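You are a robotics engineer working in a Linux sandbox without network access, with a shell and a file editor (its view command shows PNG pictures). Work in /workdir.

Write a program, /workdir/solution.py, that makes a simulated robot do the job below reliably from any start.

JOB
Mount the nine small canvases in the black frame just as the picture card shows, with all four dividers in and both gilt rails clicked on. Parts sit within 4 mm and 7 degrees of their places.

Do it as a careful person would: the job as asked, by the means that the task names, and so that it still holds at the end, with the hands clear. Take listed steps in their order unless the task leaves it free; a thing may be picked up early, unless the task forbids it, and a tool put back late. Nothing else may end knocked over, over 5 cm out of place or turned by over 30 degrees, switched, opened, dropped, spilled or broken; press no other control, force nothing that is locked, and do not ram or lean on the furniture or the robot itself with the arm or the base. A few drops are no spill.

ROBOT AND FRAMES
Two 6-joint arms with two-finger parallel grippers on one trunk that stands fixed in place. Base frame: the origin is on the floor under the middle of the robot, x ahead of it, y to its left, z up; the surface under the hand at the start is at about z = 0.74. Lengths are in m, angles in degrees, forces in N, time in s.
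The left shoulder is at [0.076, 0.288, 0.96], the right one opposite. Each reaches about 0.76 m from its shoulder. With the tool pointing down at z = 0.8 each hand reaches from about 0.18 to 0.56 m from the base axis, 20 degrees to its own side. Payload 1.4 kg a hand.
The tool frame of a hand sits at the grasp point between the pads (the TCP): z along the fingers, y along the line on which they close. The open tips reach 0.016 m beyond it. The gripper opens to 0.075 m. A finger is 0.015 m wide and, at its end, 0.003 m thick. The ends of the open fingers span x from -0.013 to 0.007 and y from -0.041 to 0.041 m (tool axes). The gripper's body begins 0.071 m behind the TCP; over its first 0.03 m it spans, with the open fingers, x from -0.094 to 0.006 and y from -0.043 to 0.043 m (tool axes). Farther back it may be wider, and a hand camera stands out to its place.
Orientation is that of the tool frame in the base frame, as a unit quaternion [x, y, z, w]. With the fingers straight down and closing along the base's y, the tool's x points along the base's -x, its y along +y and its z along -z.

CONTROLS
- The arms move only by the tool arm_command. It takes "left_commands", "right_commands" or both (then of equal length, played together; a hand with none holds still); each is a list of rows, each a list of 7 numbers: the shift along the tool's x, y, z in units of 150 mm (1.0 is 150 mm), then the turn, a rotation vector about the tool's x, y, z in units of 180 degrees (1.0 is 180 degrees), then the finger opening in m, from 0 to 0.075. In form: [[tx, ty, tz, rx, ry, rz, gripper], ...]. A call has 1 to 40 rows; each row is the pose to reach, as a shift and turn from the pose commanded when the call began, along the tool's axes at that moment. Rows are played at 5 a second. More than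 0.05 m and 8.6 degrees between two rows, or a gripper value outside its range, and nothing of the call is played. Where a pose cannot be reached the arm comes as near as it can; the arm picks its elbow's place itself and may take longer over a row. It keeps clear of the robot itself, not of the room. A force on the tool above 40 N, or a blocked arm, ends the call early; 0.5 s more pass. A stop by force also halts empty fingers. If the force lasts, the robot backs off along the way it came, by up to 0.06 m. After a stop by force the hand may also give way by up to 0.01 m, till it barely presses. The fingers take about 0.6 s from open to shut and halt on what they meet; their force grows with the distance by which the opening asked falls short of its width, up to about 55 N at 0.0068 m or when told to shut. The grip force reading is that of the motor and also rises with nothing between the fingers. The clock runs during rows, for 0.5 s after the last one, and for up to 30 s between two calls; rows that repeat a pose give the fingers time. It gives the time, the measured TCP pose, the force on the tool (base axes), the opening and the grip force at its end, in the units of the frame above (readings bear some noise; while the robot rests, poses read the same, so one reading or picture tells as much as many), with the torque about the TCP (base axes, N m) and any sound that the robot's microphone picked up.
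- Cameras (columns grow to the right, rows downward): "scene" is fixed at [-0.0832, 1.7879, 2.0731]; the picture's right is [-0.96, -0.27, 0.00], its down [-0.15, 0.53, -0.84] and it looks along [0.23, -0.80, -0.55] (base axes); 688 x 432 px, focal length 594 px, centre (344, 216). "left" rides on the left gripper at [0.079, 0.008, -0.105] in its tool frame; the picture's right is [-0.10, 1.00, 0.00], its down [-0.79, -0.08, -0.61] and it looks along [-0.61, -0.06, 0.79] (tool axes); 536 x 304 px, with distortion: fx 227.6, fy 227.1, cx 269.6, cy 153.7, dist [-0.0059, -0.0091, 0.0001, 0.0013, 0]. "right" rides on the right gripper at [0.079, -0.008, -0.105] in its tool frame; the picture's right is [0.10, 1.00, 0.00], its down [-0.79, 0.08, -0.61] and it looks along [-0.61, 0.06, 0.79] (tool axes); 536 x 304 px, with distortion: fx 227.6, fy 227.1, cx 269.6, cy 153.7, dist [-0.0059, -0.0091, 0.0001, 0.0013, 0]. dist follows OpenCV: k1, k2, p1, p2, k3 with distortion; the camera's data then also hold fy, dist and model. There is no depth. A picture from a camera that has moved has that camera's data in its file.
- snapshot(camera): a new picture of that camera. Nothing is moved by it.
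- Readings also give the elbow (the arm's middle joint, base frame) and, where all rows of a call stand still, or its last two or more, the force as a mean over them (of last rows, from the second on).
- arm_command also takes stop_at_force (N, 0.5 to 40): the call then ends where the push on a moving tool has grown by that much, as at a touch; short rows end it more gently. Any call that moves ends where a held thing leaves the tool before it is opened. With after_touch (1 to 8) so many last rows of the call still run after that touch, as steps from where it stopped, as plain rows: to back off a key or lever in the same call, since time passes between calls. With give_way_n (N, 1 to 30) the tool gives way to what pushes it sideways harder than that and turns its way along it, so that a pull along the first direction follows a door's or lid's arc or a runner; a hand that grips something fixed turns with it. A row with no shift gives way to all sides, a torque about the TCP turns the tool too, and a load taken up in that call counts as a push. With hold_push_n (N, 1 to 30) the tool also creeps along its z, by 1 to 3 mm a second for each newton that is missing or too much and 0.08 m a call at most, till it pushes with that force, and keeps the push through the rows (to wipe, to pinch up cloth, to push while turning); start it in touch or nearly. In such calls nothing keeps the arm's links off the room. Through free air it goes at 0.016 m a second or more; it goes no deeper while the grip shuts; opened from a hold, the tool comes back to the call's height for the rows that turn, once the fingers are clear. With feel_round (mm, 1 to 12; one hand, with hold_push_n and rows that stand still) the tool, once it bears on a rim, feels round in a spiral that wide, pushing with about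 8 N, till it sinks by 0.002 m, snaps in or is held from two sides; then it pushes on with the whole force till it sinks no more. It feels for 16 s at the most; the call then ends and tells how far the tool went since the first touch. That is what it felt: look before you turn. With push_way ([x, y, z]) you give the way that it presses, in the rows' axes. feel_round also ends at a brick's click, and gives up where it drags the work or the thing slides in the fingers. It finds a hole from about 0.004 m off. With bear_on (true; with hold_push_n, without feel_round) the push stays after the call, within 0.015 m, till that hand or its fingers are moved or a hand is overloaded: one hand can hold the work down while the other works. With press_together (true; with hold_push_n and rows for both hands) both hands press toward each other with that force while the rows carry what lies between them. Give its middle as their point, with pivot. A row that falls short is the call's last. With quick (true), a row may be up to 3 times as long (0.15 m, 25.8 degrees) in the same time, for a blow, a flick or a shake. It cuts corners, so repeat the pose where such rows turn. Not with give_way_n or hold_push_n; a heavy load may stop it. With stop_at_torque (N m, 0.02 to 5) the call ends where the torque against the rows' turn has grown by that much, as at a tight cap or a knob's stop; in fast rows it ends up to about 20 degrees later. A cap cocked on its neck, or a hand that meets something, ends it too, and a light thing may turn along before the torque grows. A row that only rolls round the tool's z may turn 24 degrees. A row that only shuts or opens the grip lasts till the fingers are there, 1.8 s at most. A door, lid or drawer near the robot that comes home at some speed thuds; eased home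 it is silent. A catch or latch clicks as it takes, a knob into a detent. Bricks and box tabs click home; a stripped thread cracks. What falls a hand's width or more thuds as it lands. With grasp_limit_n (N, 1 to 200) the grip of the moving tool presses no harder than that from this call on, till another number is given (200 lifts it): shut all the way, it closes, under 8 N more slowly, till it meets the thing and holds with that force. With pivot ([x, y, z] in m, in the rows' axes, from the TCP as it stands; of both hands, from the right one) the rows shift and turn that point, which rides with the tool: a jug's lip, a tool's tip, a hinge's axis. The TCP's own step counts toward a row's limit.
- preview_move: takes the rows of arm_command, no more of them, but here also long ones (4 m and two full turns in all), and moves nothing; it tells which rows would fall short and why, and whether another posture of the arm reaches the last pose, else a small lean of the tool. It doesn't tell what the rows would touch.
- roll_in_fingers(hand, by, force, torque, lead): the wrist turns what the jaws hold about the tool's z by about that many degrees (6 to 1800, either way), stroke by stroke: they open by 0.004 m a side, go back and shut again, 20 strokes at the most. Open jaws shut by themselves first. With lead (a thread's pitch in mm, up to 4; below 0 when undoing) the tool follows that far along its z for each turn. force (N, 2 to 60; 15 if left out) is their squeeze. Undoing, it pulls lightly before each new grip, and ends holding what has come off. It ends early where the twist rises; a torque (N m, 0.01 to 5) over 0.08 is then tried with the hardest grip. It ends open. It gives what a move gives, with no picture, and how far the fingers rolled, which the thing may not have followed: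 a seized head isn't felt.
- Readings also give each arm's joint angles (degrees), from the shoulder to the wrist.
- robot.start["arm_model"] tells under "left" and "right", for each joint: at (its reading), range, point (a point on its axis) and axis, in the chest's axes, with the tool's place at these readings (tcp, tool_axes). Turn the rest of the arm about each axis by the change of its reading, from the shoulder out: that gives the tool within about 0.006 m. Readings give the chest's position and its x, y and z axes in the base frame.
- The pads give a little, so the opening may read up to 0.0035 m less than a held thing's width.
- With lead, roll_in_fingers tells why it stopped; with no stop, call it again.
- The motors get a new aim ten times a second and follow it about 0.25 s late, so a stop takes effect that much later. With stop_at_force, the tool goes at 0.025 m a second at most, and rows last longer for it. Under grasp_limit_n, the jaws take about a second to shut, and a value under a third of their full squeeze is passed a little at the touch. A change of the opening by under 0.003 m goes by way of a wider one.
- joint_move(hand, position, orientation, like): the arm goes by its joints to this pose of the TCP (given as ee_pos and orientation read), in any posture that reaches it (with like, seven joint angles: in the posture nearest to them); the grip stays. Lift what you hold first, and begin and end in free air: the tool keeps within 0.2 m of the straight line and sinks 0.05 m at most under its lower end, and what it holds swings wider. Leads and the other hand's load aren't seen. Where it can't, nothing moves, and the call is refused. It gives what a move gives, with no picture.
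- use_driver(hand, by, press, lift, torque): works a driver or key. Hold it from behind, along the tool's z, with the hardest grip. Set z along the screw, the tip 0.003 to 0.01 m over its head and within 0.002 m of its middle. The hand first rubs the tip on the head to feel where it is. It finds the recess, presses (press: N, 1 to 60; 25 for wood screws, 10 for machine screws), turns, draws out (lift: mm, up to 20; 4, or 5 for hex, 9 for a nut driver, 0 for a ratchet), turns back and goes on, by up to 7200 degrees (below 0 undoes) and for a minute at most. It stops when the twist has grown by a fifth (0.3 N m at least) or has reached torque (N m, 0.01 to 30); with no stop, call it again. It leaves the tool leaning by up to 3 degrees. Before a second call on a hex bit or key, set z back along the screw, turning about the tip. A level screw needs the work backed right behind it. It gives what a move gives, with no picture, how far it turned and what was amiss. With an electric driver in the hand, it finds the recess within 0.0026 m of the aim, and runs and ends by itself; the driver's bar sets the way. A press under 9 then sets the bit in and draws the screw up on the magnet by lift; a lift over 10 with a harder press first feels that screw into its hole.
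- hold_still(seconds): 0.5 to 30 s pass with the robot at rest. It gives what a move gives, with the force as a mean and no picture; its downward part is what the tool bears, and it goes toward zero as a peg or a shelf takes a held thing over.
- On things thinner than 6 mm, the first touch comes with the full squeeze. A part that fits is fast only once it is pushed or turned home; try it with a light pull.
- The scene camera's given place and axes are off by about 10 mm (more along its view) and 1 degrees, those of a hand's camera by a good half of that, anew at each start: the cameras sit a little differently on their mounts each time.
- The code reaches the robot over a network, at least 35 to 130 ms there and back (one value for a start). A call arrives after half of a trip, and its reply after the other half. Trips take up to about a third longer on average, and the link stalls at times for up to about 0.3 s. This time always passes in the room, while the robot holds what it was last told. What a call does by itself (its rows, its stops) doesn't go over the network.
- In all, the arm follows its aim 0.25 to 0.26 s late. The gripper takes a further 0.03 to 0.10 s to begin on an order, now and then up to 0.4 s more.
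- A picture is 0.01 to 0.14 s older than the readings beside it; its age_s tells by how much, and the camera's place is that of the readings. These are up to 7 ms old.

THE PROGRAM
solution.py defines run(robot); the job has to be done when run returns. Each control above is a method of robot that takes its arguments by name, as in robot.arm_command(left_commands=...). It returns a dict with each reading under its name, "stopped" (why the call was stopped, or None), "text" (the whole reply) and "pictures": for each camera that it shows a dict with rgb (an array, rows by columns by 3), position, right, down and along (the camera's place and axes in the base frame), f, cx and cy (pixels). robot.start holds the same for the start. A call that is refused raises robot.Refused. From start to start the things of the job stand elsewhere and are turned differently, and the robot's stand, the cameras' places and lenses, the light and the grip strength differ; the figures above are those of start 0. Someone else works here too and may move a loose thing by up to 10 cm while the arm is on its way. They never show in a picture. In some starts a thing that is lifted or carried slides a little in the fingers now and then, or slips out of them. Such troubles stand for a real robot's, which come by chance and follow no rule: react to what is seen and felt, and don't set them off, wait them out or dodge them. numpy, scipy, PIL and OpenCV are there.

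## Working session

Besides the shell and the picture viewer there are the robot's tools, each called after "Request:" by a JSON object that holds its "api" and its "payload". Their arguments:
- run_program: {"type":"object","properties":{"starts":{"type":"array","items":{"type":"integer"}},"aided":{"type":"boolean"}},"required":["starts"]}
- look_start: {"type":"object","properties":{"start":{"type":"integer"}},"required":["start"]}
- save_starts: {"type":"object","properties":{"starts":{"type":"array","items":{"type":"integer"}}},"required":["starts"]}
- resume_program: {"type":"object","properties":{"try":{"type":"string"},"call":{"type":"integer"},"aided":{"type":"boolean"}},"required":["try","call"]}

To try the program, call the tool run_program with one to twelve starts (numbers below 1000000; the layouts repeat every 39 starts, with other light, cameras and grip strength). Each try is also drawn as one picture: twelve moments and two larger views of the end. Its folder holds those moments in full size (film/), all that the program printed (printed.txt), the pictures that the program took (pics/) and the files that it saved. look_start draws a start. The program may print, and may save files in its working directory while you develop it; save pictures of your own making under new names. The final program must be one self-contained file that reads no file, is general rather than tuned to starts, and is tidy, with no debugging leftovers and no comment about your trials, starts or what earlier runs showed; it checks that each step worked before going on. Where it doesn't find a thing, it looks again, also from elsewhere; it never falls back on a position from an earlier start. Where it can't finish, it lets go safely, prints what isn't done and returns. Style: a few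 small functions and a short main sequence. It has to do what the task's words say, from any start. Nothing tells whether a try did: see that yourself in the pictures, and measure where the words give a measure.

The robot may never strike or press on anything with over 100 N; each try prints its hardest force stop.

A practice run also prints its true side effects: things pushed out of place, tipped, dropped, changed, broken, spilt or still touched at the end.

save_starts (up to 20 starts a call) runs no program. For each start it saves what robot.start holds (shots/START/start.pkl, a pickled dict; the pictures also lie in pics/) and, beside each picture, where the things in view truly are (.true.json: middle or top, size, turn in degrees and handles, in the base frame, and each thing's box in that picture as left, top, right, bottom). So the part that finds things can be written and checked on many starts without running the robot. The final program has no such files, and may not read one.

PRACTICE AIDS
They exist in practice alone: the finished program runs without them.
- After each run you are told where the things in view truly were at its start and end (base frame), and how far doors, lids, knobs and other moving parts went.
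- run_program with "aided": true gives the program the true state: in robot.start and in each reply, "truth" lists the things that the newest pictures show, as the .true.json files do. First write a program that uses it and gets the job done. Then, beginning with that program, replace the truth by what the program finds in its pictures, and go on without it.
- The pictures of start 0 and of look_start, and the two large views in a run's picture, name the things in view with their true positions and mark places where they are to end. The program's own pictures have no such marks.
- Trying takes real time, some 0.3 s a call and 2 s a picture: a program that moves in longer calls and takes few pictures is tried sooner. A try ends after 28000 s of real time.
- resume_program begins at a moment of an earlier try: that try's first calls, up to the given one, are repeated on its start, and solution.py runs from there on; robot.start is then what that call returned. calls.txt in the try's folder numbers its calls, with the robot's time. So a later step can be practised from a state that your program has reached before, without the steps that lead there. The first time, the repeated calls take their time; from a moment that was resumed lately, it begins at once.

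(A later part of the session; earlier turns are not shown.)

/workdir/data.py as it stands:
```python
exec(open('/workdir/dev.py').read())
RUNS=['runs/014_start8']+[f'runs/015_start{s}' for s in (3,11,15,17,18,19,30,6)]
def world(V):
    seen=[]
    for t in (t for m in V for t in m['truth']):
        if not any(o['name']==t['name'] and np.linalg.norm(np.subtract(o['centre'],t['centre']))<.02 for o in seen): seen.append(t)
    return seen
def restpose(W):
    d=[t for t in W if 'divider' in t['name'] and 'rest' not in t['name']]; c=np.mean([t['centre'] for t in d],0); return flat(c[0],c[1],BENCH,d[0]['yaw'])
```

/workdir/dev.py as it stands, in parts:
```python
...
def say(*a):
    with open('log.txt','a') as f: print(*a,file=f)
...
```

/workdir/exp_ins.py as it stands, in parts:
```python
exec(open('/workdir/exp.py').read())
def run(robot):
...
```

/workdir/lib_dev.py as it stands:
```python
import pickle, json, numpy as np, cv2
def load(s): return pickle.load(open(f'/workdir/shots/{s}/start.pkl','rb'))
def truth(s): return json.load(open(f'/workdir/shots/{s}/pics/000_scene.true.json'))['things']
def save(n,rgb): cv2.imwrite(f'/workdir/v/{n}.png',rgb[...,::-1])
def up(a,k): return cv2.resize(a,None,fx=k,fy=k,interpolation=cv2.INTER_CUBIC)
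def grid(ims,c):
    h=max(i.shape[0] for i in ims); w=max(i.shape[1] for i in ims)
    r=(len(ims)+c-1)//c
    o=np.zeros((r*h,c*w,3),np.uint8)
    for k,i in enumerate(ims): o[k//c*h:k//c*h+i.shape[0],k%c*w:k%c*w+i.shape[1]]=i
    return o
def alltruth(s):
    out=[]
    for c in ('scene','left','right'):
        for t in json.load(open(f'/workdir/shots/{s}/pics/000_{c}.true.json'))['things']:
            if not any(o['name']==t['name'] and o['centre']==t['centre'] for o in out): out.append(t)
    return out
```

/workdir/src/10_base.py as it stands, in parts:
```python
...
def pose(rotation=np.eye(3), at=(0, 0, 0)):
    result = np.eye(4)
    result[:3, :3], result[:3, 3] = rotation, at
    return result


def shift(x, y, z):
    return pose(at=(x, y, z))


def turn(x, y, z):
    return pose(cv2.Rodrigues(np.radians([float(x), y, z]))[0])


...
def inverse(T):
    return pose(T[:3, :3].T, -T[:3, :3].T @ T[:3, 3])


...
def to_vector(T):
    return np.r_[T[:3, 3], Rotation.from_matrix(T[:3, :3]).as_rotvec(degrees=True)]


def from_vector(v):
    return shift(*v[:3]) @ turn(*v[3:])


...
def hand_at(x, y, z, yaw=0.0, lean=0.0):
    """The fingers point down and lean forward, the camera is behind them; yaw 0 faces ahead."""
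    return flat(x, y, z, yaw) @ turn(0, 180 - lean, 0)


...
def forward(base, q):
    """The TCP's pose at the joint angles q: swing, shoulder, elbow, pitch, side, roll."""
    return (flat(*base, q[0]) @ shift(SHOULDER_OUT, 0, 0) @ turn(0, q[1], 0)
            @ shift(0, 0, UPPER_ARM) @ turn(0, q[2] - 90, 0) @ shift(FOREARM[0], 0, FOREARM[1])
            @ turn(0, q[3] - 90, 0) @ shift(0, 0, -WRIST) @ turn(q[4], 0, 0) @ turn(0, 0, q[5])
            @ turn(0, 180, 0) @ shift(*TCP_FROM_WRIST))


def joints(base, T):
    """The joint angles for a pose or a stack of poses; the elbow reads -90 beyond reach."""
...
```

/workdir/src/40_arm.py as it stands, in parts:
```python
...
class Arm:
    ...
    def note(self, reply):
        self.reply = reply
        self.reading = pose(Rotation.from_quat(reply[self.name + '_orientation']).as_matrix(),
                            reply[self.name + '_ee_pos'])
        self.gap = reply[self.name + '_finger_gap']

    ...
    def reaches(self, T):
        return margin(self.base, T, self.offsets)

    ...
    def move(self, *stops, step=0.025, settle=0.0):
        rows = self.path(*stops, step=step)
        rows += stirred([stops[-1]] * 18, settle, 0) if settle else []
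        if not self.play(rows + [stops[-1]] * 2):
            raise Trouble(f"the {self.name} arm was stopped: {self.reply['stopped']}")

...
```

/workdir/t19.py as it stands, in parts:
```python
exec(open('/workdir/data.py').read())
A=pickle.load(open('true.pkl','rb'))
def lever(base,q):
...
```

```bash
cd /workdir; cat > t20.py <<'E'
exec(open('/workdir/data.py').read())
from lib_dev import load
A=pickle.load(open('true.pkl','rb'))
def sag(q):
    s=np.sin(np.radians(q[1])); e=np.sin(np.radians(q[1]+q[2]-14)); w=np.sin(np.radians(q[1]+q[2]+q[3]))
    return s,e,w
X=[]
for d in RUNS:
  st=load(int(d.split('start')[1]))
  for a in('left','right'):
    R=[r for r in A if r[0]==d and r[1]==a]; base=np.array([.06,.3 if a=='left' else -.3,.96]); T0=pose(Rotation.from_quat(st[a+'_orientation']).as_matrix(),st[a+'_ee_pos']); X.append((d,a,R,base,T0))
def fit1(R,base,T0,g,verbose=False):
    sp=np.array([.6,1,1,3,2,4, .03,.03,.03, .3]+[.0005]*3+[.4]*3)
    def model(x,q):
        s,e,w=sag(q); r=forward(base,q); ext=np.array([0,g[0]*s+g[1]*e+g[2]*w,g[3]*e+g[4]*w,g[5]*w,g[6]*np.sin(np.radians(q[4])),0])
        return shift(*x[6:9])@forward(base,q+x[:6]+ext)@shift(0,0,TIP)@from_vector(x[10:16])@shift(0,0,-TIP)
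    def err(s):
        x=s*sp; o=[]
        for r in R:
            F=r[6]; true=F@turn(0,0,x[9])@inverse(F)@r[4]; o.append(to_vector(inverse(F)@true@inverse(model(x,r[5]))@F))
        return np.r_[np.ravel(o/np.repeat([.001,.25],3)),s]
    res=least_squares(err,np.zeros(16),loss='soft_l1'); x=res.x*sp
    return res,(model(x,joints(base,T0))-T0)[:3,3]*1000
for g in (np.zeros(7),[.4,.4,.3,.4,.3,.9,0],[.4,.4,.3,.4,.3,.9,-.3],[.8,0,0,0,0,.9,0],[.8,0,0,0,0,1.5,0],[1.5,0,0,0,0,.9,0]):
    o=[fit1(R,b,T0,g) for d,a,R,b,T0 in X]; D=np.array([k[1] for k in o]); print(g,'cost %.1f'%np.mean([k[0].cost for k in o]),D.mean(0),D.std(0))
print(np.array([x[4][:3,3] for x in X[:6]]))
E
python3 t20.py
```

```text
[0. 0. 0. 0. 0. 0. 0.] cost 44.9 [-0.42  0.02 -0.35] [2.53 4.2  2.24]
[0.4, 0.4, 0.3, 0.4, 0.3, 0.9, 0] cost 42.1 [-0.3  -0.01  0.34] [2.39 4.13 2.34]
[0.4, 0.4, 0.3, 0.4, 0.3, 0.9, -0.3] cost 42.0 [-0.36 -0.03  0.35] [2.41 4.11 2.33]
[0.8, 0, 0, 0, 0, 0.9, 0] cost 40.2 [-0.8   0.31 -0.32] [2.47 3.97 2.21]
[0.8, 0, 0, 0, 0, 1.5, 0] cost 41.5 [-0.67  0.24 -0.07] [2.4  3.88 2.27]
[1.5, 0, 0, 0, 0, 0.9, 0] cost 52.3 [-1.35  0.66 -0.54] [2.6  4.68 2.23]
[[ 0.35  0.18  0.96]
 [ 0.28 -0.44  0.98]
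 [ 0.3   0.4   0.95]
 [ 0.26 -0.6   0.96]
 [ 0.32  0.1   0.96]
 [ 0.31 -0.14  0.96]]
```

```bash
cd /workdir; cat > solution.py <<'E'
exec(open('/workdir/exp.py').read())
def run(robot):
    A=Arm(robot,'right',-1); B=Arm(robot,'left',1); B.move(hand_at(.2,.5,.96,55)); seen=set()
    for z,lean in ((.77,0),(.85,0),(.77,20)):
      for y in (-.3,-.15,0):
        line=''
        for yaw in (-90,-45,0,45,90,135):
            line+=' %d:'%yaw
            for x in (.16,.19,.22,.25,.28):
                T=hand_at(x,y,z,yaw,lean); m=A.reaches(T)
                if m<0: line+='-'; continue
                rows=[[*(to_vector(inverse(A.aim)@P)/np.repeat([.15,180],3)),.075] for P in (hand_at(.36,y,.86,yaw*.5,lean),hand_at(.33,y,z,yaw,lean),T)]
                t=robot.preview_move(right_commands=rows)['text']; k=t[:25]
                if k not in seen: seen.add(k); say(t[:400])
                line+='X' if 'short' in t.lower() and 'no row' not in t.lower() else 'o'
        say(z,lean,y,line)
E
```

```text
(no output)
```

Request:
{"api": "run_program", "payload": {"starts": [23], "aided": true}}

```text
start 23: the program ran to its end; ended at 16 s after 215 calls; force stops 0; side effects: none; picture: runs/016_start23/film.png
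truly, at the start (base frame, m): floater frame middle [0.388, -0.085, 0.751], turned -90.0 degrees; short divider middle [0.383, 0.218, 0.757], turned -91.0 degrees; long divider middle [0.382, 0.174, 0.757], turned -91.0 degrees; short divider middle [0.381, 0.13, 0.757], turned -91.0 degrees; long divider middle [0.38, 0.086, 0.757], turned -91.0 degrees; moon canvas middle [0.608, -0.274, 0.751], turned 115.0 degrees; cloud canvas middle [0.266, -0.512, 0.751], turned 58.0 degrees; bird canvas middle [0.4, -0.255, 0.751], turned 71.0 degrees; mountain canvas middle [0.47, -0.498, 0.751], turned -155.0 degrees; sun canvas middle [0.298, -0.27, 0.751], turned 18.0 degrees; barn canvas middle [0.406, -0.402, 0.751], turned -173.0 degrees; lake canvas middle [0.213, -0.305, 0.751], turned -142.0 degrees; tree canvas middle [0.513, -0.307, 0.751], turned 153.0 degrees; field canvas middle [0.212, -0.201, 0.751], turned -126.0 degrees; gilt rail middle [0.369, 0.275, 0.747], turned -89.0 degrees; gilt rail middle [0.536, 0.375, 0.747], turned -104.0 degrees
truly, at the end (base frame, m): floater frame middle [0.388, -0.085, 0.751], turned -90.0 degrees; short divider middle [0.383, 0.218, 0.757], turned -91.0 degrees; long divider middle [0.382, 0.174, 0.757], turned -91.0 degrees; short divider middle [0.381, 0.13, 0.757], turned -91.0 degrees; long divider middle [0.38, 0.086, 0.757], turned -91.0 degrees; moon canvas middle [0.608, -0.274, 0.751], turned 115.0 degrees; cloud canvas middle [0.266, -0.512, 0.751], turned 58.0 degrees; bird canvas middle [0.4, -0.255, 0.751], turned 71.0 degrees; mountain canvas middle [0.47, -0.498, 0.751], turned -155.0 degrees; sun canvas middle [0.298, -0.27, 0.751], turned 18.0 degrees; barn canvas middle [0.406, -0.402, 0.751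], turned -173.0 degrees; lake canvas middle [0.213, -0.305, 0.751], turned -142.0 degrees; tree canvas middle [0.513, -0.307, 0.751], turned 153.0 degrees; field canvas middle [0.212, -0.201, 0.751], turned -126.0 degrees; gilt rail middle [0.369, 0.275, 0.747], turned -89.0 degrees; gilt rail middle [0.536, 0.375, 0.747], turned -104.0 degrees
```

```bash
cd /workdir; cat runs/016_start23/log.txt | cut -c1-400 | tail -22
```

```text
right hand would fall short: row 3 (row 3: the arm would meet the robot's body; short by 0.037 m and 0.0 degrees; no clear posture reaches the last pose from here)
every row is in reach
0.77 0 -0.3  -90:-XXoo -45:XXooo 0:XXooo 45:XXooo 90:-XXoo 135:-----
0.77 0 -0.15  -90:----- -45:XXooo 0:Xoooo 45:XXooo 90:XXXoo 135:XXXXo
0.77 0 0  -90:----- -45:XXooo 0:Xoooo 45:XXooo 90:XXXoo 135:XXXXo
0.85 0 -0.3  -90:XXooo -45:XXooo 0:XXXoo 45:XXooo 90:XXooo 135:X----
0.85 0 -0.15  -90:----- -45:XXooo 0:Xoooo 45:XXooo 90:XXooo 135:XXooo
0.85 0 0  -90:----- -45:XXooo 0:Xoooo 45:XXooo 90:XXooo 135:XXooo
0.77 20 -0.3  -90:-XXoo -45:--XXo 0:--XXX 45:--XXo 90:-XXoo 135:-----
0.77 20 -0.15  -90:----- -45:XXXXo 0:XXXXX 45:XXXXo 90:XXXoo 135:XXXXo
0.77 20 0  -90:----- -45:--XXo 0:XXXXX 45:XXXXo 90:XXXoo 135:XXXXo
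```

```bash
cd /workdir && ls && wc -l src/*.py dev.py exp.py && cat src/10_base.py src/20_shapes.py
```

```text
V.pkl
__pycache__
bars.npy
data.py
dev.py
edges.py
exp.py
exp_div.py
exp_ins.py
geo.py
kin.py
lib_dev.py
pics
runs
shots
solution.py
src
start0
t1.py
t10.py
t11.py
t12.py
t13.py
t14.py
t15.py
t16.py
t17.py
t18.py
t19.py
t2.py
t20.py
t3.py
t4.py
t5.py
t6.py
t7.py
t8.py
t9.py
tex.pkl
true.pkl
v
  123 src/10_base.py
  106 src/20_shapes.py
  162 src/30_view.py
  215 src/35_find.py
  149 src/40_arm.py
   44 dev.py
   84 exp.py
  883 total
"""Mounts nine canvases, four dividers and two gilt rails in the black frame.

The hand cameras find every part by fitting a box model to its edges. Each part is lined up
with its place by sight while it is held, set down, and looked at again before the next one.
"""
import itertools

import cv2
import numpy as np
from scipy.optimize import least_squares, linear_sum_assignment
from scipy.spatial.transform import Rotation

BENCH = 0.74


class Trouble(Exception):
    """A step did not work."""


# ---------------------------------------------------------------- poses (4 x 4, metres, degrees)

def pose(rotation=np.eye(3), at=(0, 0, 0)):
    result = np.eye(4)
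    result[:3, :3], result[:3, 3] = rotation, at
    return result


def shift(x, y, z):
    return pose(at=(x, y, z))


def turn(x, y, z):
    return pose(cv2.Rodrigues(np.radians([float(x), y, z]))[0])


def flat(x, y, z, yaw):
    return shift(x, y, z) @ turn(0, 0, yaw)


def inverse(T):
    return pose(T[:3, :3].T, -T[:3, :3].T @ T[:3, 3])


def apply(T, points):
    return points @ T[:3, :3].T + T[:3, 3]


def to_vector(T):
    return np.r_[T[:3, 3], Rotation.from_matrix(T[:3, :3]).as_rotvec(degrees=True)]


def from_vector(v):
    return shift(*v[:3]) @ turn(*v[3:])


def yaw_of(T):
    return np.degrees(np.arctan2(T[1, 0] - T[0, 1], T[0, 0] + T[1, 1]))


def tilt_of(T):
    return np.degrees(np.arccos(np.clip(T[2, 2], -1, 1)))


def levelled(T, z):
    return flat(T[0, 3], T[1, 3], z, yaw_of(T))


def distance(A, B):
    return np.linalg.norm(A[:2, 3] - B[:2, 3])


def unit(v):
    return v / (np.linalg.norm(v, axis=-1, keepdims=True) + 1e-12)


def hand_at(x, y, z, yaw=0.0, lean=0.0):
    """The fingers point down and lean forward, the camera is behind them; yaw 0 faces ahead."""
    return flat(x, y, z, yaw) @ turn(0, 180 - lean, 0)


# ---------------------------------------------------------------- arm kinematics

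SHOULDER_OUT, UPPER_ARM, FOREARM, WRIST = 0.02, 0.264, (0.245, 0.06), 0.074
TCP_FROM_WRIST = (0.044, 0.0, 0.1663)
LIMITS = np.array([[-120, 120], [-80, 112], [20, 170], [-82, 83], [-80, 80], [-112, 112]])


def forward(base, q):
    """The TCP's pose at the joint angles q: swing, shoulder, elbow, pitch, side, roll."""
    return (flat(*base, q[0]) @ shift(SHOULDER_OUT, 0, 0) @ turn(0, q[1], 0)
            @ shift(0, 0, UPPER_ARM) @ turn(0, q[2] - 90, 0) @ shift(FOREARM[0], 0, FOREARM[1])
            @ turn(0, q[3] - 90, 0) @ shift(0, 0, -WRIST) @ turn(q[4], 0, 0) @ turn(0, 0, q[5])
            @ turn(0, 180, 0) @ shift(*TCP_FROM_WRIST))


def joints(base, T):
    """The joint angles for a pose or a stack of poses; the elbow reads -90 beyond reach."""
    x_axis, z_axis = T[..., :3, 0], T[..., :3, 2]
    wrist = T[..., :3, 3] - T[..., :3, :3] @ TCP_FROM_WRIST - base
    swing = np.arctan2(wrist[..., 1], wrist[..., 0])
    c, s = np.cos(swing), np.sin(swing)
    side = np.arcsin(np.clip(c * z_axis[..., 1] - s * z_axis[..., 0], -1, 1))
    lean = np.arctan2(c * z_axis[..., 0] + s * z_axis[..., 1], -z_axis[..., 2])
    ahead = np.stack([c * np.cos(lean), s * np.cos(lean), np.sin(lean)], -1)
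    roll = np.arctan2(-np.sum(x_axis * np.cross(ahead, z_axis), -1), -np.sum(x_axis * ahead, -1))
    out = np.hypot(wrist[..., 0], wrist[..., 1]) - SHOULDER_OUT - WRIST * np.sin(lean)
    up = wrist[..., 2] + WRIST * np.cos(lean)
    length = np.hypot(*FOREARM)
    cosine = (out ** 2 + up ** 2 - UPPER_ARM ** 2 - length ** 2) / (2 * UPPER_ARM * length)
    bend = np.arccos(np.clip(cosine, -1, 1))
    shoulder = np.arctan2(out, up) - np.arctan2(length * np.sin(bend),
                                                UPPER_ARM + length * np.cos(bend))
    elbow = np.where(cosine > 1, -np.pi / 2, bend + np.arctan2(FOREARM[1], FOREARM[0]))
    pitch = np.pi - lean - shoulder - elbow
    return np.degrees(np.stack([swing, shoulder, elbow, pitch, side, roll], -1))


def margin(base, T, offsets):
    """Degrees that are left to the nearest joint limit; below zero out of reach."""
    q = joints(base, T) - offsets
    return np.minimum(q - LIMITS[:, 0], LIMITS[:, 1] - q).min(-1)




# ---------------------------------------------------------------- the things, as boxes

class Shape:
    """A body of boxes (x0, x1, y0, y1, z0, z1 in mm, colour), with points along its edges."""

    def __init__(self, name, boxes, step=0.002, ground=(130, 132, 135)):
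        self.name, self.ground = name, np.array(ground, float)
        self.boxes = np.array([np.sort(np.reshape(b[:6], (3, 2))).T for b in boxes]) / 1000
        self.colours = np.array([b[6] for b in boxes], float)
        self.half = self.boxes[:, 1, :2].max(0)
        self.height = self.boxes[:, 1, 2].max()
        points, axes = [], []
        for (low, high), axis, u, v in itertools.product(self.boxes, range(3), (0, 1), (0, 1)):
            count = int((high - low)[axis] / step + 0.5)
            points += [low + np.roll([(k + 0.5) / count, u, v], axis) * (high - low)
                       for k in range(count)]
            axes += [axis] * count
        points, axes, eye = np.array(points), np.array(axes), np.eye(3)
        filled = 0
        for u, v in itertools.product((-2e-5, 2e-5), repeat=2):
            near = (points + u * eye[(axes + 1) % 3] + v * eye[(axes + 2) % 3])[:, None]
            filled += ((near > self.boxes[:, 0]) & (near < self.boxes[:, 1])).all(2).any(1)
        self.points, self.tangents = points[filled % 2 == 1], eye[axes[filled % 2 == 1]]

    def hit(self, origin, rays):
        """Where each ray first meets the body (as a multiple of the ray) and the colour there."""
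        slopes = (1 / np.where(np.abs(rays) < 1e-9, 1e-9, rays)).astype(np.float32)[:, None]
        boxes = (self.boxes - origin).astype(np.float32)
        first, second = boxes[:, 0] * slopes, boxes[:, 1] * slopes
        entries = np.minimum(first, second)
        enter, leave = entries.max(2), np.maximum(first, second).min(2)
        reach = np.where((enter <= leave) & (enter > 0), enter, np.inf)
        rows, box = np.arange(len(rays)), reach.argmin(1)
        colour = self.colours[box]
        shade = np.where(colour.max(1) < 70, 0.25, 0.55)
        light = np.where(entries[rows, box].argmax(1) == 2, 1, shade)
        return reach[rows, box], colour * light[:, None]


BLACK, BACKING, SHADE = (50, 50, 54), (90, 90, 94), (85, 85, 85)
GREY, WHITE, GOLD = (145, 145, 150), (205, 203, 192), (190, 155, 45)


def between_notches(end, width):
    return (-end, -33 - width / 2), (-33 + width / 2, 33 - width / 2), (33 + width / 2, end)


def frame_boxes():
    boxes = [(-92.5, 92.5, -92.5, 92.5, 0, 6, BACKING), (-35.3, 35.3, -118.3, -103.8, 16, 16.3, GOLD)]
    for s in (1, -1):
        boxes += [(-122, 122, s * 99.5, s * 122, 0, 16, BLACK),
                  (s * 105.5, s * 122, -99.5, 99.5, 0, 16, BLACK),
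                  (-105.5, 105.5, s * 92.5, s * 99.5, 0, 6, BLACK),
                  (s * 92.5, s * 105.5, -92.5, 92.5, 0, 11, BLACK)]
        boxes += [(a, b, s * 92.5, s * 99.5, 6, 16, BLACK) for a, b in between_notches(105.5, 15)]
        boxes += [(s * 92.5, s * 105.5, a, b, 11, 16, BLACK) for a, b in between_notches(92.5, 15)]
    return boxes


def canvas(name, colour, *strokes):
    """A canvas with its motif: strokes of (colour, width or 0 to fill, x, y, ...) in mm."""
    shape = Shape(name + ' canvas', [(-25, 25, -25, 25, 0, 22, colour)])
    motif = np.full((200, 200, 3), colour, np.uint8)
    for paint, width, *corners in strokes:
        corners = np.int32(4 * np.reshape(corners, (-1, 2)))
        if width:
            cv2.polylines(motif, [np.r_[corners, corners[-1:]]], False, paint, int(4 * width))
        else:
            cv2.fillPoly(motif, [corners], paint)
    shape.motif = cv2.GaussianBlur(cv2.resize(np.float32(motif), (25, 25), interpolation=cv2.INTER_AREA),
                                   (0, 0), 0.6)
    return shape


FRAME = Shape('frame', frame_boxes(), 0.004)
SHORT = Shape('grey divider', [(-6.8, 6.8, -98, 98, 0, 5, GREY)]
              + [(-6.8, 6.8, a, b, 5, 10, GREY) for a, b in between_notches(98, 16.4)], ground=SHADE)
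LONG = Shape('white divider', [(-6.9, 6.9, -104, 104, 5, 10, WHITE)]
             + [(-6.9, 6.9, a, b, 0, 5, WHITE) for a, b in between_notches(91.5, 16)], ground=(115,) * 3)
RAIL = Shape('gilt rail', [(-8.7, 8.7, -100, 100, 0, 14, GOLD)])
BARS = (SHORT, LONG, RAIL)

SNOW, DARK, PURPLE, TEAL = (240, 235, 225), (70, 35, 20), (95, 50, 146), (15, 152, 153)
YELLOW, ORANGE, GREEN, RED = (232, 190, 45), (235, 110, 45), (54, 152, 38), (208, 43, 34)
CANVASES = (
    canvas('moon', PURPLE, (SNOW, 23, 18, 16.5), (PURPLE, 20, 24.5, 13), (SNOW, 4, 40, 9),
           (SNOW, 4, 43.5, 24), (SNOW, 0, 18, 50, 23.5, 43, 29, 50)),
    canvas('cloud', (224, 122, 160), (SNOW, 13, 11, 21, 39, 21), (SNOW, 21, 25, 16.5),
           (YELLOW, 78, 28.5, 82)),
    canvas('bird', (245, 130, 37), (DARK, 2.2, 4, 8.5, 10, 9, 13.5, 14, 17, 9, 23, 8.5),
           (DARK, 2.2, 24, 16, 30, 16.5, 33.5, 21.5, 37, 16.5, 43, 16),
           ((120, 35, 30), 0, 19, 50, 24.5, 44, 30.5, 50)),
    canvas('mountain', (27, 86, 172), (SNOW, 0, 6, 0, 42.5, 0, 34.5, 13, 27, 4.5, 18, 15),
           (TEAL, 15, 0, 50, 50, 50)),
    canvas('sun', YELLOW, (ORANGE, 25, 26.5, 39.5), (ORANGE, 2, 26.5, 7, 26.5, 22),
           (ORANGE, 2, 11, 12, 18, 24.5), (ORANGE, 2, 42, 12, 35, 24.5), (ORANGE, 2, 2, 25, 12, 31),
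           (ORANGE, 2, 50, 26, 41, 31), (GREEN, 0, 0, 46, 29, 39, 50, 41.5, 50, 50, 0, 50)),
    canvas('barn', RED, (SNOW, 0, 15, 28, 34, 28, 34, 50, 15, 50), (RED, 1.5, 15, 28, 34, 51),
           (RED, 1.5, 34, 28, 15, 51)),
    canvas('lake', TEAL, (SNOW, 0, 23.5, 5.5, 23.5, 30, 39, 30),
           (DARK, 0, 10.5, 31.5, 40.5, 31.5, 35, 40.5, 16.5, 40.5)),
    canvas('tree', GREEN, (DARK, 5, 25, 35, 25, 44), ((20, 70, 30), 0, 25, 3.5, 12, 35, 38.5, 35)),
    canvas('field', (126, 78, 41),
           *(((215, 165, 90), 1.8, 25 + 4.8 * k, 0, 25 + 14.2 * k, 50) for k in np.arange(-2.5, 3))))
```

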